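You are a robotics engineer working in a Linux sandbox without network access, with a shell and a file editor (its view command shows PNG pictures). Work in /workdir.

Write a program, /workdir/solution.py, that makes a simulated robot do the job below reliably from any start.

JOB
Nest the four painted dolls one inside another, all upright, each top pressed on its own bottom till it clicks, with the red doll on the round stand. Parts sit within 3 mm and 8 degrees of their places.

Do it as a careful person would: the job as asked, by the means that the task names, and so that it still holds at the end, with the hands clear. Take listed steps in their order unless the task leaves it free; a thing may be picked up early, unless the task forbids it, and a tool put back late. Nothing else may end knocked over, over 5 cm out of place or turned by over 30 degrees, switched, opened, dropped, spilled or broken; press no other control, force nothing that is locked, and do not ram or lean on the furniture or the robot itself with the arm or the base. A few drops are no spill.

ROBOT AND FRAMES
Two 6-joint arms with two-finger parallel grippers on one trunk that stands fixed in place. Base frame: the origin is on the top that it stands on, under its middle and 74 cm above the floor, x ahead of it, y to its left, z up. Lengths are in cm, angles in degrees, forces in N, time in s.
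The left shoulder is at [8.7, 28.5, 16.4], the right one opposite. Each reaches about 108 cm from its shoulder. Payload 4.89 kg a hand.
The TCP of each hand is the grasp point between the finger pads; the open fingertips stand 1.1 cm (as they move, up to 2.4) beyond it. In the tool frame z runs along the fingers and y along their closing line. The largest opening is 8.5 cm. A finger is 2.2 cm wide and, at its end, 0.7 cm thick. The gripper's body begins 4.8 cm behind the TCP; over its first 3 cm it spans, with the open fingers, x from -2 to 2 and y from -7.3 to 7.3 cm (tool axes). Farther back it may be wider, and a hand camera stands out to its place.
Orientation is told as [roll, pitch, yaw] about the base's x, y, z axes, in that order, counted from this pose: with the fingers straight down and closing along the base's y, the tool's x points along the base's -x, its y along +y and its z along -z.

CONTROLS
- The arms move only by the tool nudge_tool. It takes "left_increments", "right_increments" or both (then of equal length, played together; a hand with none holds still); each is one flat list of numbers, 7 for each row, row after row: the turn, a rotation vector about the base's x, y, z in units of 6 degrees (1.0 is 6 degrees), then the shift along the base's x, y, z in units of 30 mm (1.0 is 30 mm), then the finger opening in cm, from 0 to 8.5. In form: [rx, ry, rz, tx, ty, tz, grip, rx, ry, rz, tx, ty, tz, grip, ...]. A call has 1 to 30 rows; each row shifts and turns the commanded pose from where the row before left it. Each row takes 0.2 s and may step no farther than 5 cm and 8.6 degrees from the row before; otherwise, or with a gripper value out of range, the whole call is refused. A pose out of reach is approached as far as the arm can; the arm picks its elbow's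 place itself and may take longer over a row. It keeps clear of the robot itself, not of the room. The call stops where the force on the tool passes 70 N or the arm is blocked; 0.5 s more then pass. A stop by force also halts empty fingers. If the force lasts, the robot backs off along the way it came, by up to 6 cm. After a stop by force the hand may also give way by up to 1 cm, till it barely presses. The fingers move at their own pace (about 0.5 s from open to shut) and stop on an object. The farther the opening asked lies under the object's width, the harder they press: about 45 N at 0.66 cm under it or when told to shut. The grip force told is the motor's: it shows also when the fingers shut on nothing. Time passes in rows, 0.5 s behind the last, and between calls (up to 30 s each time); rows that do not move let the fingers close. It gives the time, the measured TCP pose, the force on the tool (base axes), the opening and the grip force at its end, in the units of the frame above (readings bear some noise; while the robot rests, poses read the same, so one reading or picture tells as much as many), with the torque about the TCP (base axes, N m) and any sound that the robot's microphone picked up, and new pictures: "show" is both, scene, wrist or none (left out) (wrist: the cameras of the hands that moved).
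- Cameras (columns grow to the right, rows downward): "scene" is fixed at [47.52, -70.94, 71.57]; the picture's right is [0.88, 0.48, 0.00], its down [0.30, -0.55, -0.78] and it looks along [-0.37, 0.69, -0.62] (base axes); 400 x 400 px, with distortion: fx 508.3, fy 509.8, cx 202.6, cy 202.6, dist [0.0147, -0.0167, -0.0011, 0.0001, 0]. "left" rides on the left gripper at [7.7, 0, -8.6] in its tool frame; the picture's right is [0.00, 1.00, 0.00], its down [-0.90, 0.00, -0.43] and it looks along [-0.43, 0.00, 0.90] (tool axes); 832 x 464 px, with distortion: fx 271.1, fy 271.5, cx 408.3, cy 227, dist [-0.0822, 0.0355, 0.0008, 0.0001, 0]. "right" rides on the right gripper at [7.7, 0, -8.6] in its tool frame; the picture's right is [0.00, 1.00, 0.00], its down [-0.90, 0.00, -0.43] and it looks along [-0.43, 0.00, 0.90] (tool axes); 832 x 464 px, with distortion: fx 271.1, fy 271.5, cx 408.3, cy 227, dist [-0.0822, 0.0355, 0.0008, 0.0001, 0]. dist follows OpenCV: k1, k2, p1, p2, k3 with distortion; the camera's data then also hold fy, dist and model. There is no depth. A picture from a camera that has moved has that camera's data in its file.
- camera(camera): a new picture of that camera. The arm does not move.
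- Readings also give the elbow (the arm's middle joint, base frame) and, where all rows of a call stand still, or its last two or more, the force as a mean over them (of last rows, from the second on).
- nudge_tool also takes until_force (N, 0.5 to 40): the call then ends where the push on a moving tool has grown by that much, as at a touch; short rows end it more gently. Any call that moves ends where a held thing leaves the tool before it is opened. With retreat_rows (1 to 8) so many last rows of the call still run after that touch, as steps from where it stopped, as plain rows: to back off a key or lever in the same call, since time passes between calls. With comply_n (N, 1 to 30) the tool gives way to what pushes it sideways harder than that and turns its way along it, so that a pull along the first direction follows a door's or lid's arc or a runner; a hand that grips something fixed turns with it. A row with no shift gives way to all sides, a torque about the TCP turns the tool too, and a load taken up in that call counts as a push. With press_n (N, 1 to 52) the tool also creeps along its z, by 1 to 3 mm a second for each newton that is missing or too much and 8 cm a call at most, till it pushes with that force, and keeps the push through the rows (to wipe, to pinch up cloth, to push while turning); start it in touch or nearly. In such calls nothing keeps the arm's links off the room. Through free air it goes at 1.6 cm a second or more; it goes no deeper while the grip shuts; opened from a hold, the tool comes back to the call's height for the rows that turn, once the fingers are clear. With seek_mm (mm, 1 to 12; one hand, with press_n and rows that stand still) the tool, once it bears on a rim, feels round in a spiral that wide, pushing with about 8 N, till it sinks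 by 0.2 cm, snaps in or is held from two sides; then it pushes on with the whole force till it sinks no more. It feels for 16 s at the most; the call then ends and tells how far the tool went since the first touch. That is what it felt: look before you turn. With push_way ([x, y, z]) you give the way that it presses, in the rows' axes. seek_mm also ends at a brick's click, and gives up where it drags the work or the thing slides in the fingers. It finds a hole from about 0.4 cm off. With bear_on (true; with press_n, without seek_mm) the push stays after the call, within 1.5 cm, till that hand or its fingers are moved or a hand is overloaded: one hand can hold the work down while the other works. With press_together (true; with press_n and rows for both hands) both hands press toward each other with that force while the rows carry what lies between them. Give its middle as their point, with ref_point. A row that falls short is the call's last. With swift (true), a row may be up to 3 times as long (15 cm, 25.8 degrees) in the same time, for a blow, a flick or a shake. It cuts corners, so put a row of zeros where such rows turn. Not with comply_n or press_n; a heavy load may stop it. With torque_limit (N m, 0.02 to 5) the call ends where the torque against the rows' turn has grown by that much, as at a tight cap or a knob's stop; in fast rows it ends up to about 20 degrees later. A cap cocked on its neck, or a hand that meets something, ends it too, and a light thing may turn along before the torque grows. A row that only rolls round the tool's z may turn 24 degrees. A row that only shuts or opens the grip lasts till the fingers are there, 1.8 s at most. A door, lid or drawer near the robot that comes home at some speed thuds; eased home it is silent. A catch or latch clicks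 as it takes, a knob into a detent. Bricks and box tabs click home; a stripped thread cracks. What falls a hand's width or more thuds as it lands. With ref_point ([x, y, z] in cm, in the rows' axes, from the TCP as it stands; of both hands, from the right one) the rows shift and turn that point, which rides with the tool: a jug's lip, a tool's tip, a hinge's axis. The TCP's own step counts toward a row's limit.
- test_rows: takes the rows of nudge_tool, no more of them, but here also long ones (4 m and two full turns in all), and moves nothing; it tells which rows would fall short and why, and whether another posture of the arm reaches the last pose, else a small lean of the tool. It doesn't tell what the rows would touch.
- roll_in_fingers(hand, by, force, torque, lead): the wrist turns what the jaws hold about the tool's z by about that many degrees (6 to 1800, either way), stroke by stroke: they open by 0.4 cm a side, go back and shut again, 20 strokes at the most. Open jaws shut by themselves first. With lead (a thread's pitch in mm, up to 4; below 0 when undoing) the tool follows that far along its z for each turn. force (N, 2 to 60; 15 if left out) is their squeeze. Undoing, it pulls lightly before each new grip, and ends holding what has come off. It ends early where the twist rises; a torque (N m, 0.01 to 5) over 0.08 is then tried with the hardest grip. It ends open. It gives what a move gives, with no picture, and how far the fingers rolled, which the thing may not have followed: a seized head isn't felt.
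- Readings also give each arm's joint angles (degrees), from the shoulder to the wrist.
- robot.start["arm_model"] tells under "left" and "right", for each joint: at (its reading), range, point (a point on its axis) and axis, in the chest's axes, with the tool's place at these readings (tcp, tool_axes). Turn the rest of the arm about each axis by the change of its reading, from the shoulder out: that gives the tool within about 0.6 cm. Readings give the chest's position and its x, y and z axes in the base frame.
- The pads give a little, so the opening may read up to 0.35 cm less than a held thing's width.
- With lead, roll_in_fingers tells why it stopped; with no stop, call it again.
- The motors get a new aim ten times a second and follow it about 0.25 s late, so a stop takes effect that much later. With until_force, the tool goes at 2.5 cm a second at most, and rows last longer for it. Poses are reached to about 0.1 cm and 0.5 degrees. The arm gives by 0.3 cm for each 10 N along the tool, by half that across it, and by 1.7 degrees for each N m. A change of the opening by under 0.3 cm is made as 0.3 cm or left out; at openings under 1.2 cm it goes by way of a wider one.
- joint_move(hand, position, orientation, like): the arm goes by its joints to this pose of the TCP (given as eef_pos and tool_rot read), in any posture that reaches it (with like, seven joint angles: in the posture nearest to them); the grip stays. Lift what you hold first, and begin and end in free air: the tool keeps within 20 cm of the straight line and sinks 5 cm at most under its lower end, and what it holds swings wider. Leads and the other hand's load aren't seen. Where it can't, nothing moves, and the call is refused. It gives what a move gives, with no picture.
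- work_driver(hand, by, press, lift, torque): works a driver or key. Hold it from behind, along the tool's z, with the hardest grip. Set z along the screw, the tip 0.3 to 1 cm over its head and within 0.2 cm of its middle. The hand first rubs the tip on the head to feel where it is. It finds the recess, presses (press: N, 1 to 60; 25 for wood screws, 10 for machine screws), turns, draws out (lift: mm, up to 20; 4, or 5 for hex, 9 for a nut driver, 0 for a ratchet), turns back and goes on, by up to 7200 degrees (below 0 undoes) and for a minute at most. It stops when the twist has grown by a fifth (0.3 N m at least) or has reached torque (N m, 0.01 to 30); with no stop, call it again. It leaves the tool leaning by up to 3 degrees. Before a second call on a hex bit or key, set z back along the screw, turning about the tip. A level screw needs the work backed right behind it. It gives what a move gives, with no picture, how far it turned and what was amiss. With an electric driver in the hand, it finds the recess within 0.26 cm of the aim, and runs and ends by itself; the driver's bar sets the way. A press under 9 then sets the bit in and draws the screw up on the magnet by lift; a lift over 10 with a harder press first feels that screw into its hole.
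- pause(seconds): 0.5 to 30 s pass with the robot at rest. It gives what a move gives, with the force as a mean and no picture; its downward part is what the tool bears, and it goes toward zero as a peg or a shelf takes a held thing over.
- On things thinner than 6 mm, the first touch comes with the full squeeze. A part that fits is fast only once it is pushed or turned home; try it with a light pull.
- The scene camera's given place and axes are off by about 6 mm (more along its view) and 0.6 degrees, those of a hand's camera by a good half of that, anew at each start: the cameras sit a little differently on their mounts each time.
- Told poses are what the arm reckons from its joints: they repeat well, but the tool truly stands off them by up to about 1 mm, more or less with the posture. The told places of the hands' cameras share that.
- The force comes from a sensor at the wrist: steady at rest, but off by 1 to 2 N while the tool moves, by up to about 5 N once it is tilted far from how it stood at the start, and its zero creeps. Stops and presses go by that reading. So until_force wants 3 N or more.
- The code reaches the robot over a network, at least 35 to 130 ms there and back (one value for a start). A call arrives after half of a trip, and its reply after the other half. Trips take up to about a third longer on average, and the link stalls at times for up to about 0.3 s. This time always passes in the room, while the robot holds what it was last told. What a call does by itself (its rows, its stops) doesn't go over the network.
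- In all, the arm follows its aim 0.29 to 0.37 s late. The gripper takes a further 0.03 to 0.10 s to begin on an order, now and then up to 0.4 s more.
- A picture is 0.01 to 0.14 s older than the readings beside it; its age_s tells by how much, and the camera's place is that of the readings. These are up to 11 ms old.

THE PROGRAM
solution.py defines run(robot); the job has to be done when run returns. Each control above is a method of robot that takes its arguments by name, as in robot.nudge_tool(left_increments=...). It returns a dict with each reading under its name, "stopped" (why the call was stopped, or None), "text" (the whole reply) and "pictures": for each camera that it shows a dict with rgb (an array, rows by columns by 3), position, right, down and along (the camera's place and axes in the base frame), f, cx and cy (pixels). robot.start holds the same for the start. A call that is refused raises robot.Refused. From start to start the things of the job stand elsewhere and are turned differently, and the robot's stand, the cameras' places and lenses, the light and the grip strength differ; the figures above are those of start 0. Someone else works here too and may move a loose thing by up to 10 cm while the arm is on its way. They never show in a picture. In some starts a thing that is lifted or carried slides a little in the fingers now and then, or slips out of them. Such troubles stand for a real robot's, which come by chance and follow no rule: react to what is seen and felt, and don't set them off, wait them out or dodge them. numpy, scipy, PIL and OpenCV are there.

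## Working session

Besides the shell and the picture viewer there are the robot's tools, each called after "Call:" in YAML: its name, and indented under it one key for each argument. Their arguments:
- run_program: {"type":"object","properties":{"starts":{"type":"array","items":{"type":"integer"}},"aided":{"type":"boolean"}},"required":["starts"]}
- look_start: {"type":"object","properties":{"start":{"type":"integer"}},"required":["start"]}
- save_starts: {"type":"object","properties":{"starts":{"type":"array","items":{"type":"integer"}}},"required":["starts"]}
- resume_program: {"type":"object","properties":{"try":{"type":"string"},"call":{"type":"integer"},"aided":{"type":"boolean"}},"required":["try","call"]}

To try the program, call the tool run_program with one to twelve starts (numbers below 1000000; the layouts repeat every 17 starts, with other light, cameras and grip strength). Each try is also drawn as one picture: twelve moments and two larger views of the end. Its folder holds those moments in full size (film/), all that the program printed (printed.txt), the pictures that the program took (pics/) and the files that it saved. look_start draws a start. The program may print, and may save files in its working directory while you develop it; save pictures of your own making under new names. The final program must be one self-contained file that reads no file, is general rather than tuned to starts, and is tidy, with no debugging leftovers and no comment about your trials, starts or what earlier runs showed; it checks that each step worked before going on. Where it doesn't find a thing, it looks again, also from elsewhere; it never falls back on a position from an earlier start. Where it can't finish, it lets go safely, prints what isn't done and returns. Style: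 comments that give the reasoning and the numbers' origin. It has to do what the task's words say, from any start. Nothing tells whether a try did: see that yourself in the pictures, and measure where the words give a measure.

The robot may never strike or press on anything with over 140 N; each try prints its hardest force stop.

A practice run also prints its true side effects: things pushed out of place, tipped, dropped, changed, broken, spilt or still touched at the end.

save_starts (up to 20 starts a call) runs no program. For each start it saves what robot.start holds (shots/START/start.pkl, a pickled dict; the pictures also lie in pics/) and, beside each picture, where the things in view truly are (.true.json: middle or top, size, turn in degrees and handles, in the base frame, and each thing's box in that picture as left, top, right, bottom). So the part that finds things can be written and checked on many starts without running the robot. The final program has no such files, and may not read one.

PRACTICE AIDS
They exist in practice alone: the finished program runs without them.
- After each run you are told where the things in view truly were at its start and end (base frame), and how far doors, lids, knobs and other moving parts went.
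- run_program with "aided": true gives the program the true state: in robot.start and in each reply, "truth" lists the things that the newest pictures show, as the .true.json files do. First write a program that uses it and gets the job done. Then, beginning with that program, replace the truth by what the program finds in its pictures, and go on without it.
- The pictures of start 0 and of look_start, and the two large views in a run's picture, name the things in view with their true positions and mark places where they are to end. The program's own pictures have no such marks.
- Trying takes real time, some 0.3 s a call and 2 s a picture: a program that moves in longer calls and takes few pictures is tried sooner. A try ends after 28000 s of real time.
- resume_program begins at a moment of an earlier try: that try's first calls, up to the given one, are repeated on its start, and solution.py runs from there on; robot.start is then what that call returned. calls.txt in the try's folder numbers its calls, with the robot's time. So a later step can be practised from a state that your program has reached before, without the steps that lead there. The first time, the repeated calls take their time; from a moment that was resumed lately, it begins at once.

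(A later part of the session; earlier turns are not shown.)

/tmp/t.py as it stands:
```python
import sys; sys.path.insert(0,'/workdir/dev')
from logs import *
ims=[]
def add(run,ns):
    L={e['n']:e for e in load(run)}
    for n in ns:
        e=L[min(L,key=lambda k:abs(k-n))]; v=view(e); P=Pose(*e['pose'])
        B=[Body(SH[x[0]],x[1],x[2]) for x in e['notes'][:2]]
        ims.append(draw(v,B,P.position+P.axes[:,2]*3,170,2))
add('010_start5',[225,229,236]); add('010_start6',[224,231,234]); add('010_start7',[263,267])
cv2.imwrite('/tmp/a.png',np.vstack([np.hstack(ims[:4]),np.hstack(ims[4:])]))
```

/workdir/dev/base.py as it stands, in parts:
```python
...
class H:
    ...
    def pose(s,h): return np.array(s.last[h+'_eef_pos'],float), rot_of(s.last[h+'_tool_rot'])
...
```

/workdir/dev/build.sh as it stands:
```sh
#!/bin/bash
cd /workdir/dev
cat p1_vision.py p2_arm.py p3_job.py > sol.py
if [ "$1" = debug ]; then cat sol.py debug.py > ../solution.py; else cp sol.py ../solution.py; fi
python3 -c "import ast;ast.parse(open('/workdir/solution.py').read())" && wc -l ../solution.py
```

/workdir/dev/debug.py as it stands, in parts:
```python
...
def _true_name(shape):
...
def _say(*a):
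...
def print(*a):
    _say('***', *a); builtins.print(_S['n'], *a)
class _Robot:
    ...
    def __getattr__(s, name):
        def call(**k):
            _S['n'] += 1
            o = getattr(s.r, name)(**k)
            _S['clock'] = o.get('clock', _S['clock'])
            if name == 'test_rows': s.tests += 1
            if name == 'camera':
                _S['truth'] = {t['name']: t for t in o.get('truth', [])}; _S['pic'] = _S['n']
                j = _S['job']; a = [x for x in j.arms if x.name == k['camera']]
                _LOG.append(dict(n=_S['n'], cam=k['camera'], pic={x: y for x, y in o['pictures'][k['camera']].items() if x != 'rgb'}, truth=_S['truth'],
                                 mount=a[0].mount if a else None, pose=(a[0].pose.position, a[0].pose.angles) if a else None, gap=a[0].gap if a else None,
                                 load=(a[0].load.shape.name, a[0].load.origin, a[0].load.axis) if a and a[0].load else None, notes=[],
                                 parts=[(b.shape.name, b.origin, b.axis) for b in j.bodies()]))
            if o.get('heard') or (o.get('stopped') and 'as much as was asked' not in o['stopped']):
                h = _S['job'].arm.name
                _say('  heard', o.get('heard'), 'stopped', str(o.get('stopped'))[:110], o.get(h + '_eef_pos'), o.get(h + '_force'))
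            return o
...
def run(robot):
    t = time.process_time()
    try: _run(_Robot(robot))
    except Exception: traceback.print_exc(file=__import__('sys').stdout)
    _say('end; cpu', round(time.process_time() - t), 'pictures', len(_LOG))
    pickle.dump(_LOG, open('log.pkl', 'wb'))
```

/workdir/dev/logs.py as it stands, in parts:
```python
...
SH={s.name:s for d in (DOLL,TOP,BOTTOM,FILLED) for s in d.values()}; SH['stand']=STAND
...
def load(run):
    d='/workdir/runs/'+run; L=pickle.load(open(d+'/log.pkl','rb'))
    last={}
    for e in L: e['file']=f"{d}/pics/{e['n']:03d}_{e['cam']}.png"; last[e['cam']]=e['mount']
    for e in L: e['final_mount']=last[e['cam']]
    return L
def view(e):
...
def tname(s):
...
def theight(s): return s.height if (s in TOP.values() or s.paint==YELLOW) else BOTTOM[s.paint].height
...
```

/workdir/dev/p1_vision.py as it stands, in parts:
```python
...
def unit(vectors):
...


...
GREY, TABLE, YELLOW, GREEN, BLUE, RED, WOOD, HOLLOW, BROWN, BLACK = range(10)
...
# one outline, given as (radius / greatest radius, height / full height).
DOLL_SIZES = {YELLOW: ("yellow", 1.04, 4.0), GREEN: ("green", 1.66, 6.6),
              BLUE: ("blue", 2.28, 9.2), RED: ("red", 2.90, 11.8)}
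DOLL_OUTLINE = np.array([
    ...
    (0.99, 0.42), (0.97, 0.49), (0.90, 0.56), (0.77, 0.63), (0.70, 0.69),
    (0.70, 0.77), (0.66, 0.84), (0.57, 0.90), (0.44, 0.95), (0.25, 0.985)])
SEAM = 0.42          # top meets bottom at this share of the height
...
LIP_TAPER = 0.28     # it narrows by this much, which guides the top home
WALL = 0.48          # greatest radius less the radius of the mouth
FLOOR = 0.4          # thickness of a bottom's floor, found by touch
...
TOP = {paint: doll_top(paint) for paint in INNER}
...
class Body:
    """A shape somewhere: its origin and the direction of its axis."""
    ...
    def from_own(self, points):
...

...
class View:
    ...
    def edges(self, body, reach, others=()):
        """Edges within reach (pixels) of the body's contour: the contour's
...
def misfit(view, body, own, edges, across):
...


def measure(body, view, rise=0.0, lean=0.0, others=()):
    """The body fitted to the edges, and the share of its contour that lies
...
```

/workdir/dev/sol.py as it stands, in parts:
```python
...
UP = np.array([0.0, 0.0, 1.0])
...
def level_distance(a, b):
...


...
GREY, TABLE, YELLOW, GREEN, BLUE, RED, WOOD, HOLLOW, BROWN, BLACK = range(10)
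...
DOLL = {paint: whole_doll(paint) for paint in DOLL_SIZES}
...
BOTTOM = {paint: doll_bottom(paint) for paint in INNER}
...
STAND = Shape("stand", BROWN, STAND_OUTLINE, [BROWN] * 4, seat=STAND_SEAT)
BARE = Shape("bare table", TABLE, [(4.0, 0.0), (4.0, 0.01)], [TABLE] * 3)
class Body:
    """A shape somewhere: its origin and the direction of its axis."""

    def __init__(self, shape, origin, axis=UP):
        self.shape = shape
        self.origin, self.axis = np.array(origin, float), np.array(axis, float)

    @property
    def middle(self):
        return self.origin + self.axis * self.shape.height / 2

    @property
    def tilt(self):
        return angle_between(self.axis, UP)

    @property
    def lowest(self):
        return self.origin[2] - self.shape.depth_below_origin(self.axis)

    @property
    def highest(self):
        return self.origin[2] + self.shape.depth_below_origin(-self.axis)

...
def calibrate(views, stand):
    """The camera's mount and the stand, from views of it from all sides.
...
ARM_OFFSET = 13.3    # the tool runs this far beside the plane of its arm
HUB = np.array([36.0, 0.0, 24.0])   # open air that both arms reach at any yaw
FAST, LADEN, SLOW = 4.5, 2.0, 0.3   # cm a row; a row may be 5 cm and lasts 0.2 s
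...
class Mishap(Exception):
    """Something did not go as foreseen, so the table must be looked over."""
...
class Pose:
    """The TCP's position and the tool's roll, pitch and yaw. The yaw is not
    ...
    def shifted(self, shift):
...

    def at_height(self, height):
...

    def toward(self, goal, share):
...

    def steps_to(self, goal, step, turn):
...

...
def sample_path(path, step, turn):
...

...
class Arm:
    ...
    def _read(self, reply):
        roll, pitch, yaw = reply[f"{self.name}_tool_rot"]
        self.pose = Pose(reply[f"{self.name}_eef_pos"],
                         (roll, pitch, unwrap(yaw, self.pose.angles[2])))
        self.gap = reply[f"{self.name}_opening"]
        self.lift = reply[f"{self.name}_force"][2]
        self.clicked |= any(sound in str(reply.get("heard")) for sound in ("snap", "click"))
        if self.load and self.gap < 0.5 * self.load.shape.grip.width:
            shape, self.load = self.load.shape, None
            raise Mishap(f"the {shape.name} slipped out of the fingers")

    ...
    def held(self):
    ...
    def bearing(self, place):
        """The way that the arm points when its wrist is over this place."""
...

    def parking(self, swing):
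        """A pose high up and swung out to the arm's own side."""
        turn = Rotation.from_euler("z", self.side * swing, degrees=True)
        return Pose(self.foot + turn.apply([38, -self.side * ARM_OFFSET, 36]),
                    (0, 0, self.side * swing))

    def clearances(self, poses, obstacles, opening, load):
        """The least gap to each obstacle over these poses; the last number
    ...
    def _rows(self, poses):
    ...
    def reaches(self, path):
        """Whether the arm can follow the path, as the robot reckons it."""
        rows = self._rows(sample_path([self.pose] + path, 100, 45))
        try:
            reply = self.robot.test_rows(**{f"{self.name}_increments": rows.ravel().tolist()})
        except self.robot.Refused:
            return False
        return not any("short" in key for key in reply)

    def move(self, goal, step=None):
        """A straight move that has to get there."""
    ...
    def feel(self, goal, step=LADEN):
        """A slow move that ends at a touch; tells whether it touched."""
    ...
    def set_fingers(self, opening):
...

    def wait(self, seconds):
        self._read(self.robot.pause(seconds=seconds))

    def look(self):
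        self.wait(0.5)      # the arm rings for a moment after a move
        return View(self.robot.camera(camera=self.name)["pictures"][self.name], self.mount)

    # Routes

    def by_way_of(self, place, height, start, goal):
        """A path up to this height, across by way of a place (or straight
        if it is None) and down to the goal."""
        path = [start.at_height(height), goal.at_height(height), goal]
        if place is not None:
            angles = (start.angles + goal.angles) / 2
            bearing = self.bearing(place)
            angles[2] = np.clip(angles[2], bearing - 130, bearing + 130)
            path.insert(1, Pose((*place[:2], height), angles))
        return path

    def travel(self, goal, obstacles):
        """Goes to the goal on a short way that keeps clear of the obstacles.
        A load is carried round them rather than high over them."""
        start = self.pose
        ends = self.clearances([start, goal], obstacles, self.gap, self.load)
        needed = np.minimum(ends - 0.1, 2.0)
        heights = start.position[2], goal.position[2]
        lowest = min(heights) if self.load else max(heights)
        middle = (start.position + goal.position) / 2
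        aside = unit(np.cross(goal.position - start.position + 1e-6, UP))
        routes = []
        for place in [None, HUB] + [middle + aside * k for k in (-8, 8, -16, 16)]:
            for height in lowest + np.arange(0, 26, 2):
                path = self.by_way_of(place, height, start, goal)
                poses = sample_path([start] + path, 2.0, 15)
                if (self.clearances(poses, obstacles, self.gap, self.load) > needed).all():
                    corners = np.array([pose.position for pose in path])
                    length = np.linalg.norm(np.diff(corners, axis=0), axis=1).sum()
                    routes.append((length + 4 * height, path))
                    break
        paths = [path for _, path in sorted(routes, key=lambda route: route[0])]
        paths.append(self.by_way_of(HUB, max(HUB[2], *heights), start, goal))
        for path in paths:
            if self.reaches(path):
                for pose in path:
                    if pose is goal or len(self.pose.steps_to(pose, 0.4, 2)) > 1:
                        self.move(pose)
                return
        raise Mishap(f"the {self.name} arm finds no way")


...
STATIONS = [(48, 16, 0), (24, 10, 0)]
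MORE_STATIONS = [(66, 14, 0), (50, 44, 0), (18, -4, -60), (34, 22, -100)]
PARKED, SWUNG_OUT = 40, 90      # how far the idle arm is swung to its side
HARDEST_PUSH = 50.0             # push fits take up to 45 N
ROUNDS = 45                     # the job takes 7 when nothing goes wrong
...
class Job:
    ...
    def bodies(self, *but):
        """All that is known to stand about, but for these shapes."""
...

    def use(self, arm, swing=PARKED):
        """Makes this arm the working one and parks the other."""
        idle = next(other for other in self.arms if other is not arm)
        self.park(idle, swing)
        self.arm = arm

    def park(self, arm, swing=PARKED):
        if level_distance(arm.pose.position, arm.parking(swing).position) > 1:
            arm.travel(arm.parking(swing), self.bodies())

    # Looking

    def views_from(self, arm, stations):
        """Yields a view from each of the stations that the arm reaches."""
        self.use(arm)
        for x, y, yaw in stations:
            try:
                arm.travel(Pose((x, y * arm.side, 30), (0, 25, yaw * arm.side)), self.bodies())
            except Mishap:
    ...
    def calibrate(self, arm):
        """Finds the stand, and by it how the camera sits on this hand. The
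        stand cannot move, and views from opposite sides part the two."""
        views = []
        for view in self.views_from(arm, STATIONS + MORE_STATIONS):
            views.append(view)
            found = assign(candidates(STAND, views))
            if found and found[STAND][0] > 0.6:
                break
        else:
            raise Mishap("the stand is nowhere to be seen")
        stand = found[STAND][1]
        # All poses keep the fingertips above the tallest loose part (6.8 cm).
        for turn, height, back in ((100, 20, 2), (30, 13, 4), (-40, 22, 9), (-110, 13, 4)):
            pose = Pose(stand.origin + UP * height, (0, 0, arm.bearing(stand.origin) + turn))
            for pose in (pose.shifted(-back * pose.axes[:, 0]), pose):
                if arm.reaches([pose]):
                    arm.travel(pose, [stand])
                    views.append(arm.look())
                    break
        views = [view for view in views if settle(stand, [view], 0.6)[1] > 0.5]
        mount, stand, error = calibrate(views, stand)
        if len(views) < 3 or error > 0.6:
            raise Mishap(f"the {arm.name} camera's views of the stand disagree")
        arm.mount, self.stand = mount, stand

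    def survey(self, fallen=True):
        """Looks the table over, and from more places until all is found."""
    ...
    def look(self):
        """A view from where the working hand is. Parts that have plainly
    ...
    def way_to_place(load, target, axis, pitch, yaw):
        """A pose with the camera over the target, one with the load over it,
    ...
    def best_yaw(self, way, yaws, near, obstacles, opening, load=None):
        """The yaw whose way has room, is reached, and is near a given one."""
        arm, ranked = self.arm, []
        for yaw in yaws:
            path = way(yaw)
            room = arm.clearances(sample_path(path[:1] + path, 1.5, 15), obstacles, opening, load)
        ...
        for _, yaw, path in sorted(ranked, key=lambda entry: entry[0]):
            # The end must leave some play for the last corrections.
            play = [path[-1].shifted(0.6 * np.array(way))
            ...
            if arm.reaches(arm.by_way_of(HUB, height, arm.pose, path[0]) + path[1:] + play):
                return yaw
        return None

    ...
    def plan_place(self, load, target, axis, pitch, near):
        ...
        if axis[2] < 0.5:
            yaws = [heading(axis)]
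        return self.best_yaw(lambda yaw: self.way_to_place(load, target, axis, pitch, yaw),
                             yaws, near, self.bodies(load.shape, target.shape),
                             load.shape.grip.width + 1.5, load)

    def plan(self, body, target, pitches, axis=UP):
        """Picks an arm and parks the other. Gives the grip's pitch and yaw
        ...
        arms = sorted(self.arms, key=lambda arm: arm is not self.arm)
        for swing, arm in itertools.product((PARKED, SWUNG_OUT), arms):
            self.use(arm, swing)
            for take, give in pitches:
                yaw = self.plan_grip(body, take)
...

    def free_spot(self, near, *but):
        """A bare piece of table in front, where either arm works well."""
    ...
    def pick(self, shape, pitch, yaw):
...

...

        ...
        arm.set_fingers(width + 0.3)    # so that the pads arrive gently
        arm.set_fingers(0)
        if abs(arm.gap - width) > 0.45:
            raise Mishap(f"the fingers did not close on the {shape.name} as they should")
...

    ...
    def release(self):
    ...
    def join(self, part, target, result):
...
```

View /tmp/a.png

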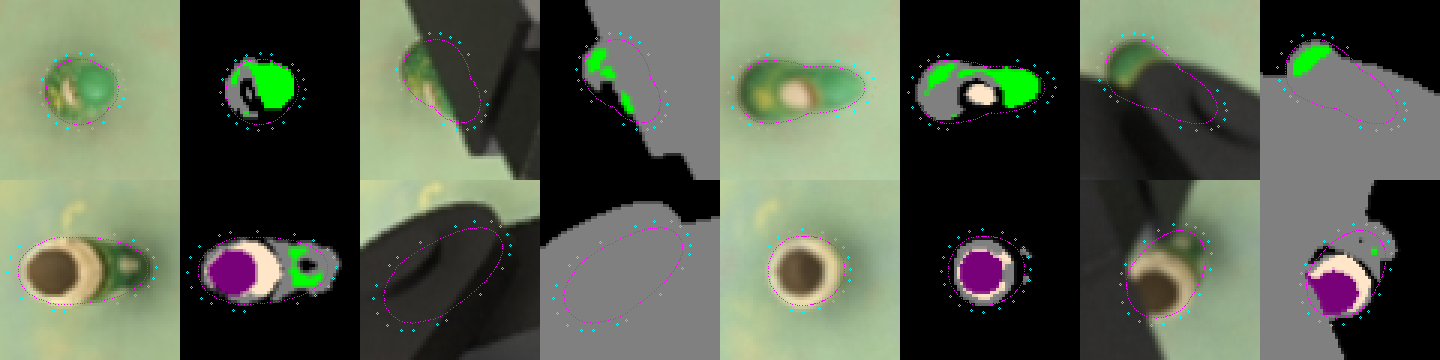

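```bash
cd /workdir/dev; python3 - <<'E'
s=open('logs.py').read()
s=s.replace('''    for e in L: e['file']=f"{d}/pics/{e['n']:03d}_{e['cam']}.png"; last[e['cam']]=e['mount']''','''    F=sorted((int(f.split('/')[-1].split('_')[0]),f) for f in glob.glob(d+'/pics/*.png')); F=[f for k,f in F if k]
    for e,f in zip(L,F): e['file']=f; last[e['cam']]=e['mount']; assert e['cam'] in f''')
open('logs.py','w').write(s)
E
sed -i "s/add('010_start5',\[225,229,236\])/add('010_start5',[210,213,220])/; s/\[224,231,234\]/[221,231,234]/" /tmp/t.py; python3 /tmp/t.py; grep -c . ../runs/010_start5/calls.txt;  sed -n 200,204p ../runs/010_start5/calls.txt
```

```text
2763
200 142.7 s camera
201 143.7 s nudge_tool
202 146.5 s nudge_tool
203 147.7 s pause
204 147.8 s camera
```

View /tmp/a.png

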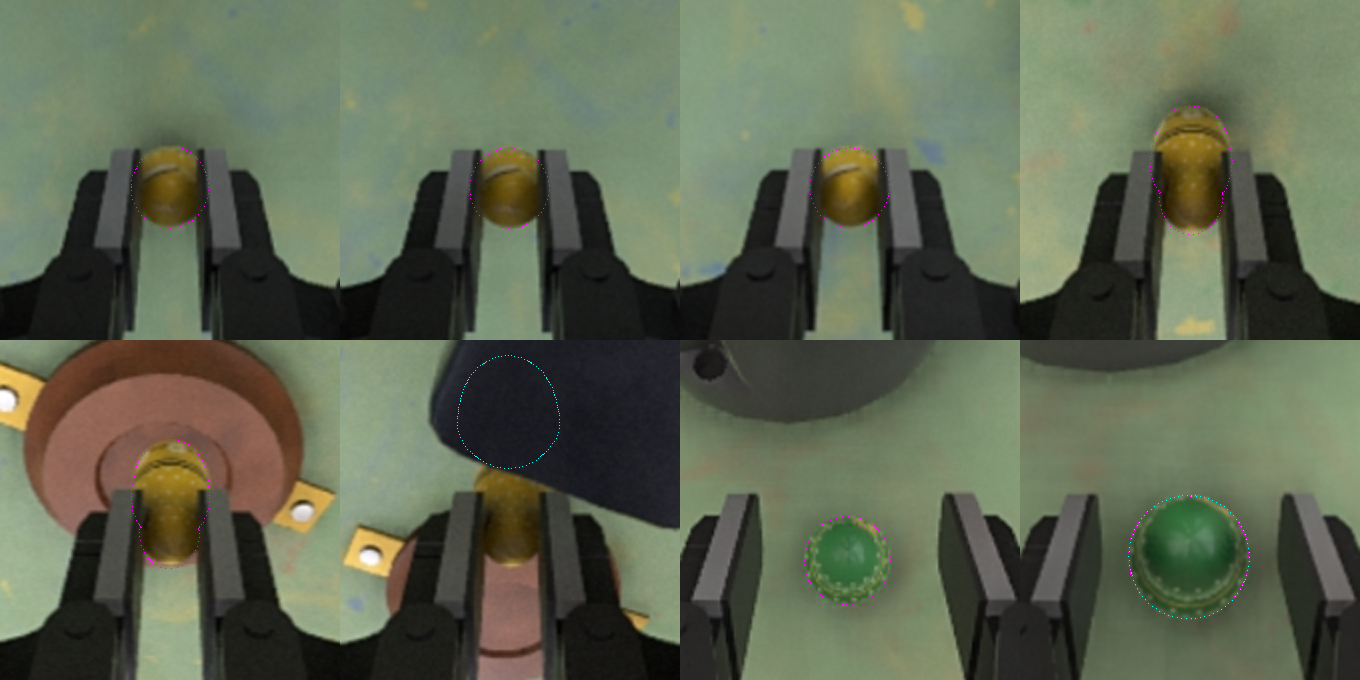

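```bash
cd /workdir/dev; cat > t_fit.py <<'E'
from logs import *
import os,collections,sys
# residual (cm, + = true edge lies outside the model) by height along each shape, with the xy fitted per picture
rng=np.random.default_rng(0)
acc=collections.defaultdict(list); errs=collections.defaultdict(list); cnt=collections.Counter()
for run in sorted(os.listdir('../runs')):
    if run[:3] not in sys.argv[1:]: continue
    L=load(run)[:75]
    for e in L:
        if e['load'] or not e['notes']: continue
        name=e['notes'][0][0]
        if name=='stand': continue
        s=SH[name]; t=e['truth'].get(tname(s))
        if not t or t['tilt']>1 or e['notes'][0][2][2]<.999: continue
        true=np.r_[t['centre'][:2],0 if t['centre'][2]-theight(s)/2<1 else 1.6]
        if np.linalg.norm(true-e['notes'][0][1])>.5: continue
        v=view(e); b=Body(s,true); P=Pose(*e['pose'])
        f,q=measure(b,v); near=P.position[2]-b.highest<4
        d=(f.origin-true); dd=d@np.c_[unit(P.axes[:,0]*[1,1,0]),P.axes[:,1]]
        errs[name,'held' if near and e['gap']<s.grip.width+.3 else 'near' if near else 'above'].append(np.r_[dd,q])
        own,ed,ac,n=v.edges(b,4); r=-misfit(v,b,own,ed,ac)*((b.from_own(own)-v.eye)@v.axes[2])/271
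        mouth=s.mouth and np.abs(np.hypot(own[:,0],own[:,1])-s.mouth[0])<.01
        for o,x,m in zip(own,r,mouth if s.mouth else r*0):
            z=(o[2]+(SEAM*DOLL_SIZES[s.paint][2] if s in TOP.values() else 0))/DOLL_SIZES[s.paint][2]
            acc[name,'mouth' if m else round(z*14)/14].append(x)
for name in SH:
    ks=sorted([k for n,k in acc if n==name],key=str)
    if ks: print(f'{name[:22]:22s}',' '.join(f"{k if k=='mouth' else round(k,2)}:{np.median(acc[name,k])*100:+.0f}" for k in ks if len(acc[name,k])>15))
for k in sorted(errs): a=np.array(errs[k]); print(k,len(a),'mean',a.mean(0),'sd',a.std(0))
E
python3 t_fit.py 009 010
```

```text
yellow doll            0.07:+4 0.14:+1 0.21:+1 0.29:-3 0.36:-3 0.43:-3 0.5:-2 0.57:-1 0.64:+3 0.79:+0 0.86:-3 0.93:-7
green doll             0.07:+0 0.14:-1 0.21:-1 0.29:-3 0.36:-4 0.43:-4 0.5:-3 0.57:-2 0.79:-2 0.86:-4 0.93:-8
blue doll              0.07:+3 0.14:+3 0.21:+2 0.29:-12 0.36:-7 0.43:-2 0.5:-1 0.57:-2 0.64:+2 0.71:-0 0.79:-0 0.86:-1 0.93:-6
red doll               0.14:-1 0.21:+1 0.29:+0 0.36:+2 0.43:-0 0.5:+1 0.57:-0 0.79:-0 0.86:+1 0.93:-3
green top              0.43:-1 0.5:-3 0.57:-2 0.79:-1 0.86:-3 0.93:-8
blue top               0.43:-2 0.5:-0 0.57:-1 0.71:+0 0.79:-1 0.86:-3 0.93:-9
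red top                0.43:+1 0.5:-3 0.57:-1 0.79:-0 0.86:-2 0.93:-7
red bottom             0.07:+6 0.14:+1 0.21:-0 0.29:-2 0.36:-2 0.43:-6 mouth:+6
green bottom with a do 0.07:-2 0.14:-0 0.21:-16 0.29:-7 0.36:-2 0.43:-3 0.5:-4
blue bottom with a dol 0.14:+0 0.21:-16 0.29:-9 0.36:-3 0.43:-2 0.5:-1
red bottom with a doll 0.14:+1 0.21:-1 0.29:-5 0.36:-0 0.43:-3
('blue bottom with a doll in it', 'above') 8 mean [ 0.01 -0.02  0.82] sd [0.05 0.04 0.02]
('blue doll', 'above') 46 mean [ 0.05 -0.01  0.87] sd [0.04 0.05 0.04]
('blue doll', 'held') 22 mean [ 0.05 -0.    0.64] sd [0.04 0.06 0.05]
('blue doll', 'near') 23 mean [ 0.06 -0.    0.75] sd [0.04 0.05 0.07]
('blue top', 'above') 8 mean [ 0.   -0.01  0.83] sd [0.03 0.05 0.03]
('blue top', 'held') 8 mean [0.13 0.01 0.63] sd [0.05 0.04 0.06]
('blue top', 'near') 8 mean [0.12 0.02 0.71] sd [0.08 0.06 0.1 ]
('green bottom with a doll in it', 'above') 11 mean [0.04 0.01 0.74] sd [0.05 0.04 0.07]
('green doll', 'above') 16 mean [0.06 0.02 0.76] sd [0.06 0.05 0.04]
('green doll', 'held') 8 mean [0.02 0.01 0.54] sd [0.06 0.05 0.06]
('green doll', 'near') 8 mean [0.07 0.03 0.68] sd [0.06 0.06 0.06]
('green top', 'above') 10 mean [0.04 0.01 0.9 ] sd [0.04 0.04 0.05]
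('green top', 'held') 9 mean [0.02 0.02 0.53] sd [0.04 0.06 0.06]
('green top', 'near') 10 mean [0.06 0.02 0.64] sd [0.06 0.04 0.1 ]
('red bottom', 'above') 16 mean [ 0.04 -0.01  0.84] sd [0.06 0.04 0.07]
('red bottom', 'held') 8 mean [0.06 0.01 0.59] sd [0.04 0.05 0.05]
('red bottom', 'near') 9 mean [ 0.05 -0.01  0.66] sd [0.04 0.04 0.03]
('red bottom with a doll in it', 'above') 2 mean [ 0.01 -0.02  0.86] sd [0.01 0.04 0.01]
('red doll', 'above') 2 mean [ 0.01 -0.01  0.98] sd [0.03 0.01 0.02]
('red top', 'above') 4 mean [ 0.03 -0.02  0.91] sd [0.03 0.01 0.04]
('red top', 'held') 3 mean [0.11 0.03 0.65] sd [0.04 0.02 0.11]
('red top', 'near') 3 mean [0.08 0.   0.76] sd [0.03 0.01 0.09]
('yellow doll', 'above') 16 mean [0.04 0.   0.94] sd [0.04 0.03 0.04]
('yellow doll', 'held') 14 mean [0.06 0.01 0.74] sd [0.04 0.04 0.06]
('yellow doll', 'near') 15 mean [0.06 0.02 0.94] sd [0.04 0.04 0.03]
```

```bash
cd /workdir/dev; python3 - <<'E'
s=open('p1_vision.py').read()
s=s.replace("(0.57, 0.90), (0.44, 0.95), (0.25, 0.985)","(0.555, 0.90), (0.40, 0.95), (0.20, 0.985)")
s=s.replace('("yellow", 1.04, 4.0), GREEN: ("green", 1.66, 6.6)','("yellow", 1.03, 4.0), GREEN: ("green", 1.64, 6.6)').replace('("blue", 2.28, 9.2)','("blue", 2.27, 9.2)')
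s=s.replace("WALL = 0.48 ","WALL = 0.44 ")
open('p1_vision.py','w').write(s)
E
./build.sh; cat sol.py > ../solution.py; cat >> ../solution.py <<'E'
def run(robot):
    r=robot.pause(seconds=0.5)
    robot.start.setdefault('arm_model',{'left':{'point':[[6,42,0]]},'right':{'point':[[6,-42,0]]}})
    job=Job(robot)
    for a in job.arms: print(a.name,a.pose.position,a.pose.angles,r[a.name+'_joint angles'],a.bearing(a.pose.position))
    a=min(job.arms,key=lambda a:a.pose.position[2]); a.opening=a.gap-0.05
    def t(tag,path):
        rows=a._rows(sample_path([a.pose]+path,100,45)); o=robot.test_rows(**{a.name+'_increments':rows.ravel().tolist()}); print(tag,len(rows),o['text'][:330].replace('\n',' | '))
    t('still',[a.pose]); t('up',[a.pose.at_height(24)])
    t('hub',a.by_way_of(HUB,24,a.pose,Pose(HUB,(0,0,a.bearing(HUB)))))
    if a.name=='left':
        for yaw in (-31,-21): t('goal',a.by_way_of(HUB,24,a.pose,Pose((24.1,-18.9,11.3),(0,0,yaw))))
E
sed -n 50,66p ../runs/010_start0/calls.txt | tr '\n' ';'; sed -n 212,227p ../runs/010_start1/calls.txt | tr '\n' ';'
```

```text
1392 ../solution.py
50 54.2 s camera;51 54.3 s test_rows;52 54.3 s test_rows;53 57.0 s nudge_tool;54 58.1 s nudge_tool;55 59.2 s pause;56 59.3 s camera;57 59.4 s test_rows;58 59.5 s test_rows;59 59.5 s test_rows;60 59.6 s test_rows;61 59.7 s test_rows;62 59.8 s test_rows;63 59.8 s test_rows;64 59.9 s test_rows;65 60.8 s nudge_tool;66 61.9 s nudge_tool;212 216.3 s nudge_tool;213 217.3 s pause;214 217.4 s camera;215 218.4 s nudge_tool;216 219.5 s nudge_tool;217 219.6 s test_rows;218 219.6 s test_rows;219 220.8 s nudge_tool;220 220.8 s test_rows;221 220.8 s test_rows;222 220.9 s test_rows;223 220.9 s test_rows;224 221.0 s test_rows;225 221.1 s test_rows;226 221.1 s test_rows;227 221.2 s test_rows;
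```

Call:
resume_program:
  try: "010_start0"
  call: 60
  aided: true

```text
start 0: the program ran to its end; ended at 61 s after 4 calls; force stops 0; side effects: none; picture: runs/011_start0/film.png
truly, at the start (base frame, cm): red doll bottom middle [34.9, 6.0, 2.7], turned -97.0 degrees; blue doll bottom middle [26.9, 2.2, 2.2], turned 79.0 degrees; green doll bottom middle [23.4, 28.6, 1.6], turned 115.0 degrees; little yellow doll middle [-7.2, 37.2, 2.0], turned 125.0 degrees; green doll top middle [28.0, -14.3, 1.9], turned 82.0 degrees; blue doll top middle [1.1, 17.8, 2.7], turned 45.0 degrees; red doll top middle [9.3, -5.3, 3.4], turned 163.0 degrees; painted wooden egg middle [55.0, 58.0, 3.5], turned -90.0 degrees; paint brush middle [56.0, -26.0, 0.6], turned -15.0 degrees; paint pot middle [55.0, -40.0, 2.6], turned -90.0 degrees
truly, at the end (base frame, cm): red doll bottom middle [34.9, 6.0, 2.7], turned -97.0 degrees; blue doll bottom middle [26.9, 2.2, 2.2], turned 79.0 degrees; green doll bottom middle [23.4, 28.6, 1.6], turned 115.0 degrees; little yellow doll middle [-7.2, 37.2, 2.0], turned 125.0 degrees; green doll top middle [28.0, -14.3, 1.9], turned 82.0 degrees; blue doll top middle [1.1, 17.8, 2.7], turned 45.0 degrees; red doll top middle [9.3, -5.3, 3.4], turned 163.0 degrees; painted wooden egg middle [55.0, 58.0, 3.5], turned -90.0 degrees
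left [43.65 56.2  35.96] [-0.2  0.  39.8] [-40.2, -15.3, 0.0, 101.2, 86.0, 89.8, -0.4] 39.965111809156
right [13.93 13.86 12.96] [ 0.1 -0.1 96.4] [68.1, 15.3, 0.0, 105.8, 121.1, 89.9, -28.3] 68.28540489907608
still 1 every row is in reach
up 1 right hand would fall short: row 1 (row 1: the arm would meet the other arm; short by 3.8 cm and 0.0 degrees; no clear posture reaches the last pose from here; it does with the tool turned by [-2.0, 15.0, 0.0] degrees about the base axes)
hub 4 right hand would fall short: row 1 (row 1: the arm would meet the other arm; short by 3.8 cm and 0.0 degrees; another posture of the arm reaches the last pose)
```

Call:
resume_program:
  try: "010_start1"
  call: 220
  aided: true

```text
start 1: the program ran to its end; ended at 222 s after 6 calls; force stops 0; side effects: none; picture: runs/012_start1/film.png
truly, at the start (base frame, cm): red doll bottom middle [40.8, 0.6, 2.7], turned 121.0 degrees; blue doll bottom middle [22.7, 13.3, 2.2], turned 142.0 degrees; green doll bottom middle [38.0, -26.5, 1.6], turned 85.0 degrees; little yellow doll middle [45.0, -11.6, 2.0], turned -88.0 degrees; green doll top middle [28.9, 28.5, 1.9], turned 100.0 degrees; blue doll top middle [24.1, -18.9, 2.7], turned 10.0 degrees; red doll top middle [34.2, 20.9, 3.4], turned -33.0 degrees
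truly, at the end (base frame, cm): red doll bottom middle [40.8, 0.6, 2.7], turned 121.0 degrees; green doll bottom middle [22.8, 13.1, 2.0], turned 84.0 degrees; little yellow doll middle [22.8, 13.1, 2.8], turned -102.0 degrees; green doll top middle [22.8, 13.1, 5.1], turned 85.0 degrees; blue doll top middle [24.1, -18.9, 2.7], turned 10.0 degrees; red doll top middle [34.2, 20.9, 3.4], turned -33.0 degrees
left [22.62 13.31 17.97] [ -0.3  -0.4 -26.7] [35.8, -23.2, 0.0, 133.1, 110.3, 89.7, 9.1] -36.2676007537148
right [ 43.74 -56.24  35.94] [ -0.1   0.  -40.2] [-40.0, -15.1, 0.0, 101.1, 86.0, 90.1, 0.2] -39.9242557203996
still 1 every row is in reach
up 1 every row is in reach
hub 4 every row is in reach
goal 4 left hand would fall short: row 4 (row 4: the arm would meet the other arm; short by 3.4 cm and 0.0 degrees; another posture of the arm reaches the last pose)
goal 4 every row is in reach
```

```bash
cd /workdir/dev; python3 - <<'E'
s=open('p2_arm.py').read()
a=s.index('    # Routes')
s=s[:a]+'''    # Routes

    def within_turn(self, place, angles):
        """A pose at this place, with the yaw cut to what the wrist allows."""
        bearing = self.bearing(place)
        return Pose(place, (*angles[:2], np.clip(angles[2], bearing - 130, bearing + 130)))

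    def lowest_path(self, corners, floor, obstacles, opening, load):
        """A path from the first pose to the last that passes the corners on
        the lowest level, from floor up, that keeps 2 cm from the obstacles
        (or as much as its two ends do). None if there is no such level."""
        start, goal = corners[0], corners[-1]
        needed = np.minimum(self.clearances([start, goal], obstacles, opening, load) - 0.1, 2.0)
        for height in floor + np.arange(0, 26, 2):
            path = [start] + [pose.at_height(height) for pose in corners] + [goal]
            if (self.clearances(sample_path(path, 2.0, 15), obstacles, opening, load)
                    > needed).all():
                return path
        return None

    def way_from_hub(self, goal, obstacles, opening, load):
        hub = self.within_turn(HUB, goal.angles)
        return (self.lowest_path([hub, goal], goal.position[2], obstacles, opening, load)
                or [hub, goal.at_height(HUB[2]), goal])

    def way_to_hub(self, obstacles):
        return self.way_from_hub(self.pose, obstacles, self.gap, self.load)[-2::-1]

    def can_work(self, path, obstacles, opening, load=None):
        """Whether the arm gets from the hub through this path, with 0.8 cm of
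        play at its top and its end for later corrections."""
        entry = self.way_from_hub(path[0], obstacles, opening, load)
        top = path[-1].at_height(max(pose.position[2] for pose in entry[-2:] + path))
        play = [pose.shifted(0.8 * np.array(way)) for pose in (path[-1], top)
                for way in ((1, 1, 0), (1, -1, -0.5), (-1, -1, 0), (-1, 1, 0.5))]
        return self.reaches(self.way_to_hub(obstacles) + entry + path[1:] + play)

    def follow(self, path):
        for pose in path:
            if pose is path[-1] or len(self.pose.steps_to(pose, 0.4, 2)) > 1:
                self.move(pose)

    def travel(self, goal, obstacles):
        """Goes to the goal on a short way that keeps clear of the obstacles.
        A load is carried round them rather than high over them."""
        start = self.pose
        floor = (min if self.load else max)(start.position[2], goal.position[2])
        middle = start.toward(goal, 0.5)
        aside = unit(np.cross(goal.position - start.position + 1e-6, UP))
        detours = [[self.within_turn(place, middle.angles)]
                   for place in (middle.position + aside * k for k in (-8, 8, -16, 16))
                   if level_distance(place, HUB) < 16]
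        paths = [self.lowest_path([start, *detour, goal], floor, obstacles, self.gap, self.load)
                 for detour in [[]] + detours]

        def effort(path):
            corners = np.array([pose.position for pose in path])
            return np.linalg.norm(np.diff(corners, axis=0), axis=1).sum() + 3 * corners[1, 2]

        paths = sorted(filter(None, paths), key=effort)
        paths.append(self.way_to_hub(obstacles)
                     + self.way_from_hub(goal, obstacles, self.gap, self.load))
        for path in paths:
            if self.reaches(path):
                return self.follow(path)
        raise Mishap(f"the {self.name} arm finds no way")
'''
s=s.replace('''    def parking(self, swing):
        """A pose high up and swung out to the arm's own side."""
        turn = Rotation.from_euler("z", self.side * swing, degrees=True)
        return Pose(self.foot + turn.apply([38, -self.side * ARM_OFFSET, 36]),
                    (0, 0, self.side * swing))
''','''    @property
    def parking(self):
        """High up and swung out to its own side by 80 degrees, which also
        turns the shoulder out of the other arm's way."""
        turn = Rotation.from_euler("z", self.side * 80, degrees=True)
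        return Pose(self.foot + turn.apply([38, -self.side * ARM_OFFSET, 36]),
                    (0, 0, self.side * 80))
''')
s=s.replace('''        if self.load and self.gap < 0.5 * self.load.shape.grip.width:''','''        if self.load and ("left the tool" in str(reply["stopped"])
                          or self.gap < self.load.shape.grip.width - 0.55):''')
s=s.replace('''        rows = self._rows(sample_path([self.pose] + path, 100, 45))
''','''        corners = [self.pose]
        for pose in path:
            if len(corners[-1].steps_to(pose, 0.4, 2)) > 1:
                corners.append(pose)
        rows = self._rows(sample_path(corners + path[-1:], 100, 60))
''')
open('p2_arm.py','w').write(s)

s=open('p3_job.py').read()
s=s.replace('''PARKED, SWUNG_OUT = 40, 90      # how far the idle arm is swung to its side
''','')
a=s.index('    def use('); b=s.index('    # Looking')
s=s[:a]+'''    def use(self, arm):
        """Makes this arm the working one and parks the other."""
        for other in self.arms:
            if other is not arm:
                self.park(other)
        self.arm = arm

    def park(self, arm):
        if level_distance(arm.pose.position, arm.parking.position) > 1:
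            arm.travel(arm.parking, self.bodies())

'''+s[b:]
s=s.replace("if arm.reaches([pose]):","if arm.can_work([pose], [stand], arm.gap):")
a=s.index('            # The end must leave some play'); b=s.index('                return yaw\n')
s=s[:a]+'''            if arm.can_work(path, obstacles, opening, load):
'''+s[b:]
s=s.replace('''        return self.best_yaw(lambda yaw: self.way_to_place(load, target, axis, pitch, yaw),
                             yaws, near, self.bodies(load.shape, target.shape),''','''        beneath = [STAND] if target.lowest > 1 else []
        return self.best_yaw(lambda yaw: self.way_to_place(load, target, axis, pitch, yaw),
                             yaws, near, self.bodies(load.shape, target.shape, *beneath),''')
s=s.replace('''        for swing, arm in itertools.product((PARKED, SWUNG_OUT), arms):
            self.use(arm, swing)
''','''        for arm in arms:
            self.use(arm)
''')
s=s.replace('''        arm.set_fingers(0)
''','''        arm.set_fingers(width - 0.7)    # the full squeeze
''')
open('p3_job.py','w').write(s)
s=open('debug.py').read()
s=s.replace('''    _say('***', *a); builtins.print(_S['n'], *a)''','''    _say('***', *a); _S['m'] = _S.get('m'); _S['bad'] = _S.get('bad', 0) + ('Trouble' in a[0])
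    builtins.print(_S['n'], a[0][:70].split(';')[0], end='; ')
    if _S['bad'] > 6: raise KeyError('too many mishaps')''')
s=s.replace('''    except Exception: traceback.print_exc(file=__import__('sys').stdout)''','''    except Exception as x: _say(traceback.format_exc()); builtins.print('EXC', repr(x))''')
s=s.replace('''    _say('end; cpu\'''','''    _say('wall', round(time.time() - t1)); _say('end; cpu\'''').replace("    t = time.process_time()","    t = time.process_time(); t1 = time.time()")
s=s.replace('''            if name == 'test_rows': s.tests += 1''','''            if name == 'test_rows':
                s.tests += 1
                with open('tests.txt', 'a') as f: builtins.print(_S['n'], o['text'][:200].replace('\\n', ' '), file=f)''')
open('debug.py','w').write(s)
E
./build.sh; cat > exp_slide.py <<'E'
def _exp(robot):
    job=Job(robot)
    for arm in job.arms: job.calibrate(arm)
    job.survey(fallen=False)
    order=[TOP[BLUE],TOP[GREEN],TOP[RED],DOLL[YELLOW],BOTTOM[RED],BOTTOM[BLUE],BOTTOM[GREEN]]
    for shape in order:
      try:
        body=job.parts[shape]; plan=job.plan(body,Body(BARE,body.origin),[(0,0)])
        if not plan: continue
        job.check_load=lambda v: None
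        job.pick(shape,*plan[:2]); arm=job.arm; home=arm.pose
        def note(tag):
            arm.look(); t=_S['truth'].get(_true_name(shape)); h=shape.height if shape not in BOTTOM.values() else shape.height
            _say('NOTE',shape.name,tag,'z',round(arm.pose.position[2],1),'d',t and (np.array(t['centre'])-arm.held.middle)@arm.pose.axes,t and t['tilt'],t and t['yaw']-arm.pose.angles[2],arm.gap)
        note('lifted')
        spot=job.free_spot(HUB*[1,1,0]-(body.origin-HUB*[1,1,0])*0.5,shape)
        goal=arm.within_turn((*spot.origin[:2],home.position[2]+5),home.angles)
        arm.travel(goal,job.bodies()); note('there'); arm.wait(5); note('waited')
        arm.travel(home,job.bodies()); note('back')
        arm.feel(home.shifted(-UP*2.6),SLOW); job.release(); job.parts[shape]=body
      except (Mishap,Moved) as m:
        _say('MISHAP',repr(m)); job.arm.wait(2); job.arm.set_fingers(8.5); job.arm.move(job.arm.pose.at_height(18)); job.arm.look()
        t=_S['truth'].get(_true_name(shape)); _say('LIES',t)
        if t: job.parts[shape]=Body(shape,np.r_[t['centre'][:2],0])
    for arm in job.arms: list(job.views_from(arm,STATIONS))
_run=_exp
E
cat sol.py debug.py exp_slide.py > ../solution.py
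```

```text
1420 ../solution.py
```

Call:
run_program:
  starts: [3,4,6,10]
  aided: true

```text
start 3: the program ran to its end; ended at 374 s after 340 calls; force stops 0; side effects: none; picture: runs/013_start3/film.png
truly, at the start (base frame, cm): red doll bottom middle [28.2, 25.4, 2.7], turned 23.0 degrees; blue doll bottom middle [22.2, -9.9, 2.2], turned 64.0 degrees; green doll bottom middle [22.1, -22.9, 1.6], turned 37.0 degrees; little yellow doll middle [22.5, 18.2, 2.0], turned -18.0 degrees; green doll top middle [31.9, 17.4, 1.9], turned 10.0 degrees; blue doll top middle [25.1, -1.7, 2.7], turned 36.0 degrees; red doll top middle [45.9, 16.3, 3.4], turned 41.0 degrees; paint pot middle [38.9, 74.2, 2.6], turned 45.0 degrees; paint brush middle [28.3, 65.1, 0.6], turned 120.0 degrees
truly, at the end (base frame, cm): red doll bottom middle [28.2, 25.5, 2.7], turned 23.0 degrees; blue doll bottom middle [22.3, -9.9, 2.2], turned 64.0 degrees; green doll bottom middle [22.5, -24.4, 1.6], turned 15.0 degrees; little yellow doll middle [47.5, -2.9, 1.0], turned -63.0 degrees; green doll top middle [31.9, 17.5, 1.9], turned 10.0 degrees; blue doll top middle [32.6, -0.9, 2.7], turned 36.0 degrees; red doll top middle [46.8, 3.6, 3.4], turned 55.0 degrees
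EXC Mishap('the left arm fell short')

start 4: the program ran to its end; ended at 444 s after 365 calls; force stops 0; side effects: none; picture: runs/013_start4/film.png
truly, at the start (base frame, cm): red doll bottom middle [13.4, -15.7, 2.7], turned -62.0 degrees; blue doll bottom middle [32.8, 36.8, 2.2], turned -170.0 degrees; green doll bottom middle [23.6, 18.5, 1.6], turned 180.0 degrees; little yellow doll middle [16.7, 3.6, 2.0], turned 153.0 degrees; green doll top middle [43.0, 2.0, 1.9], turned -146.0 degrees; blue doll top middle [29.9, -1.4, 2.7], turned -113.0 degrees; red doll top middle [35.8, 26.5, 3.4], turned 171.0 degrees; paint pot middle [38.9, 74.2, 2.6], turned 45.0 degrees
truly, at the end (base frame, cm): red doll bottom middle [13.4, -15.6, 2.7], turned -62.0 degrees; blue doll bottom middle [32.8, 36.8, 2.2], turned -170.0 degrees; green doll bottom middle [24.1, 18.7, 1.6], turned -172.0 degrees; little yellow doll middle [44.2, -12.5, 1.0], turned 156.0 degrees; green doll top middle [42.9, 2.0, 1.9], turned -146.0 degrees; blue doll top middle [36.3, -5.3, 2.7], turned -112.0 degrees; red doll top middle [35.9, 26.6, 3.4], turned 172.0 degrees; paint pot middle [38.9, 74.2, 2.6], turned 45.0 degrees; paint brush middle [28.3, 65.1, 0.6], turned 120.0 degrees

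start 6: the program ran to its end; ended at 421 s after 416 calls; force stops 0; side effects: none; picture: runs/013_start6/film.png
truly, at the start (base frame, cm): red doll bottom middle [25.3, -12.4, 2.7], turned 63.0 degrees; blue doll bottom middle [40.2, 11.2, 2.2], turned -147.0 degrees; green doll bottom middle [10.9, 0.7, 1.6], turned -34.0 degrees; little yellow doll middle [5.1, 11.5, 2.0], turned 53.0 degrees; green doll top middle [33.0, -2.9, 1.9], turned -24.0 degrees; blue doll top middle [10.5, -23.7, 2.7], turned 179.0 degrees; red doll top middle [19.7, 36.7, 3.4], turned -1.0 degrees
truly, at the end (base frame, cm): red doll bottom middle [25.2, -12.4, 2.7], turned 64.0 degrees; blue doll bottom middle [42.2, -2.8, 2.2], turned -147.0 degrees; green doll bottom middle [10.8, 0.8, 1.6], turned -35.0 degrees; little yellow doll middle [5.2, 11.4, 2.0], turned 66.0 degrees; green doll top middle [33.0, -2.8, 1.9], turned -24.0 degrees; blue doll top middle [10.6, -22.4, 2.7], turned -180.0 degrees; red doll top middle [19.7, 36.7, 3.4], turned -1.0 degrees

start 10: the program ran to its end; ended at 369 s after 350 calls; force stops 0; side effects: none; picture: runs/013_start10/film.png
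truly, at the start (base frame, cm): red doll bottom middle [16.6, -2.0, 2.7], turned -7.0 degrees; blue doll bottom middle [40.4, 19.4, 2.2], turned 106.0 degrees; green doll bottom middle [41.8, 2.3, 1.6], turned -162.0 degrees; little yellow doll middle [26.6, -0.9, 2.0], turned 51.0 degrees; green doll top middle [30.4, 30.5, 1.9], turned 84.0 degrees; blue doll top middle [40.7, -22.8, 2.7], turned 13.0 degrees; red doll top middle [28.3, 21.4, 3.4], turned -54.0 degrees
truly, at the end (base frame, cm): red doll bottom middle [16.6, -2.0, 2.7], turned -7.0 degrees; blue doll bottom middle [45.8, 19.3, 2.2], turned 113.0 degrees; green doll bottom middle [41.8, 2.4, 1.6], turned -154.0 degrees; little yellow doll middle [26.5, -0.8, 2.0], turned 51.0 degrees; green doll top middle [20.9, 29.8, 1.9], turned 84.0 degrees; blue doll top middle [40.7, -22.0, 2.7], turned 13.0 degrees; red doll top middle [39.8, -8.5, 3.4], turned -49.0 degrees
```

```bash
cd /workdir/runs; for d in 013_*; do echo == $d; grep "NOTE\|MISHAP\|LIES\|heard\|wall\|Error" $d/debug.txt | sed 's/stopped stopped in//; s/the commanded pose is now the measured one//; s/NOTE//' | awk '!/ d \[ *-?0\.(0|1)?[0-9]* +-?0\.(0|1)?[0-9]* +-?0\.(0|1)?[0-9]* *\] [01] /' | cut -c1-170; done
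```

```text
== 013_start10
[117 124s]   heard None  row 2 (left hand): the held thing left the tool;  [40.59, -22.71, 10.44] [0.6, -0.3, -0.8]
[117 124s] MISHAP Mishap('the blue top slipped out of the fingers')
[122 131s] LIES {'name': 'blue doll top', 'centre': [40.7, -22.0, 2.7], 'size': [4.6, 4.6, 5.3], 'yaw': 13.0, 'tilt': 0, 'foot_top_z': [0.0, 5.3]}
[130 139s] MISHAP Moved()
[135 145s] LIES {'name': 'green doll top', 'centre': [20.9, 29.8, 1.9], 'size': [3.3, 3.3, 3.8], 'yaw': 84.0, 'tilt': 0, 'foot_top_z': [0.0, 3.8]}
[162 172s]   heard None  row 17 (left hand): the held thing left the tool;  [39.9, -10.02, 10.87] [0.4, -0.3, -0.7]
[162 172s] MISHAP Mishap('the red top slipped out of the fingers')
[167 178s] LIES {'name': 'red doll top', 'centre': [39.8, -8.5, 3.4], 'size': [5.8, 5.8, 6.8], 'yaw': -49.0, 'tilt': 0, 'foot_top_z': [0.0, 6.8]}
[278 294s]   heard None  row 8 (left hand): the held thing left the tool;  [35.94, 5.2, 8.79] [0.4, -0.4, 0.0]
[278 294s] MISHAP Mishap('the blue bottom slipped out of the fingers')
[283 300s] LIES {'name': 'blue doll bottom', 'centre': [45.8, 19.3, 2.2], 'size': [4.6, 4.6, 4.4], 'yaw': 113.0, 'tilt': 85, 'foot_top_z': [-0.8, 5.2]}
[350 369s] wall 292
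== 013_start3
[126 141s]   heard None  row 9 (left hand): the held thing left the tool;  [26.09, -1.49, 6.46] [0.5, 0.2, -0.3]
[126 141s] MISHAP Mishap('the blue top slipped out of the fingers')
[131 147s] LIES {'name': 'blue doll top', 'centre': [32.6, -0.9, 2.7], 'size': [4.6, 4.6, 5.3], 'yaw': 36.0, 'tilt': 0, 'foot_top_z': [0.0, 5.3]}
[199 221s]   heard None  row 9 (left hand): the held thing left the tool;  [47.3, -0.84, 6.93] [0.1, 1.2, -0.3]
[199 221s] MISHAP Mishap('the red top slipped out of the fingers')
[204 227s] LIES {'name': 'red doll top', 'centre': [46.8, 3.6, 3.4], 'size': [5.8, 5.8, 6.8], 'yaw': 55.0, 'tilt': 0, 'foot_top_z': [0.0, 6.8]}
[229 252s]   heard None  row 10 (left hand): the held thing left the tool;  [42.01, -9.88, 11.08] [0.8, 0.7, -0.9]
[229 252s] MISHAP Mishap('the yellow doll slipped out of the fingers')
[234 259s] LIES {'name': 'little yellow doll', 'centre': [47.5, -2.9, 1.0], 'size': [2.1, 2.1, 4.0], 'yaw': -63.0, 'tilt': 93, 'foot_top_z': [-0.6, 2.6]}
[336 368s]   heard None  row 3 (left hand): the held thing left the tool;  [22.05, -22.7, 12.19] [0.5, 0.6, -1.5]
[336 368s] MISHAP Mishap('the green bottom slipped out of the fingers')
    _say('MISHAP',repr(m)); job.arm.wait(2); job.arm.set_fingers(8.5); job.arm.move(job.arm.pose.at_height(18)); job.arm.look()
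[340 374s] wall 315
== 013_start4
[101 118s] MISHAP Mishap('the blue top is not where it was')
[106 124s] LIES {'name': 'blue doll top', 'centre': [36.3, -5.3, 2.7], 'size': [4.6, 4.6, 5.3], 'yaw': -112.0, 'tilt': 0, 'foot_top_z': [0.0, 5.3]}
[211 247s]   heard None  row 10 (left hand): the held thing left the tool;  [48.02, -6.0, 11.1] [-0.5, 1.0, 0.7]
[211 247s] MISHAP Mishap('the yellow doll slipped out of the fingers')
[216 253s] LIES {'name': 'little yellow doll', 'centre': [44.2, -12.5, 1.0], 'size': [2.1, 2.1, 4.0], 'yaw': 156.0, 'tilt': 93, 'foot_top_z': [-0.5, 2.6]}
[327 391s]  green bottom there z 11.2 d [-0.25 -0.05 -4.8 ] 7 -155.4 3.25
[330 398s]  green bottom waited z 11.2 d [-0.22  0.05 -4.79] 7 -155.4 3.25
[337 407s]  green bottom back z 6.3 d [-0.17 -0.03 -4.71] 7 -155.4 3.25
[365 444s] wall 372
== 013_start6
[131 135s]   heard None  row 4 (left hand): the held thing left the tool;  [10.38, -23.59, 12.41] [-0.3, -0.4, 0.2]
[131 135s] MISHAP Mishap('the blue top slipped out of the fingers')
[136 141s] LIES {'name': 'blue doll top', 'centre': [10.6, -22.4, 2.7], 'size': [4.6, 4.6, 5.3], 'yaw': -180.0, 'tilt': 0, 'foot_top_z': [0.0, 5.3]}
[338 330s]   heard None  row 9 (right hand): the held thing left the tool;  [40.08, 5.82, 6.75] [-0.2, -0.6, -0.2]
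[338 330s] MISHAP Mishap('the blue bottom slipped out of the fingers')
[343 336s] LIES {'name': 'blue doll bottom', 'centre': [42.2, -2.8, 2.2], 'size': [4.6, 4.6, 4.4], 'yaw': -147.0, 'tilt': 85, 'foot_top_z': [-0.3, 4.7]}
[416 421s] wall 357
```

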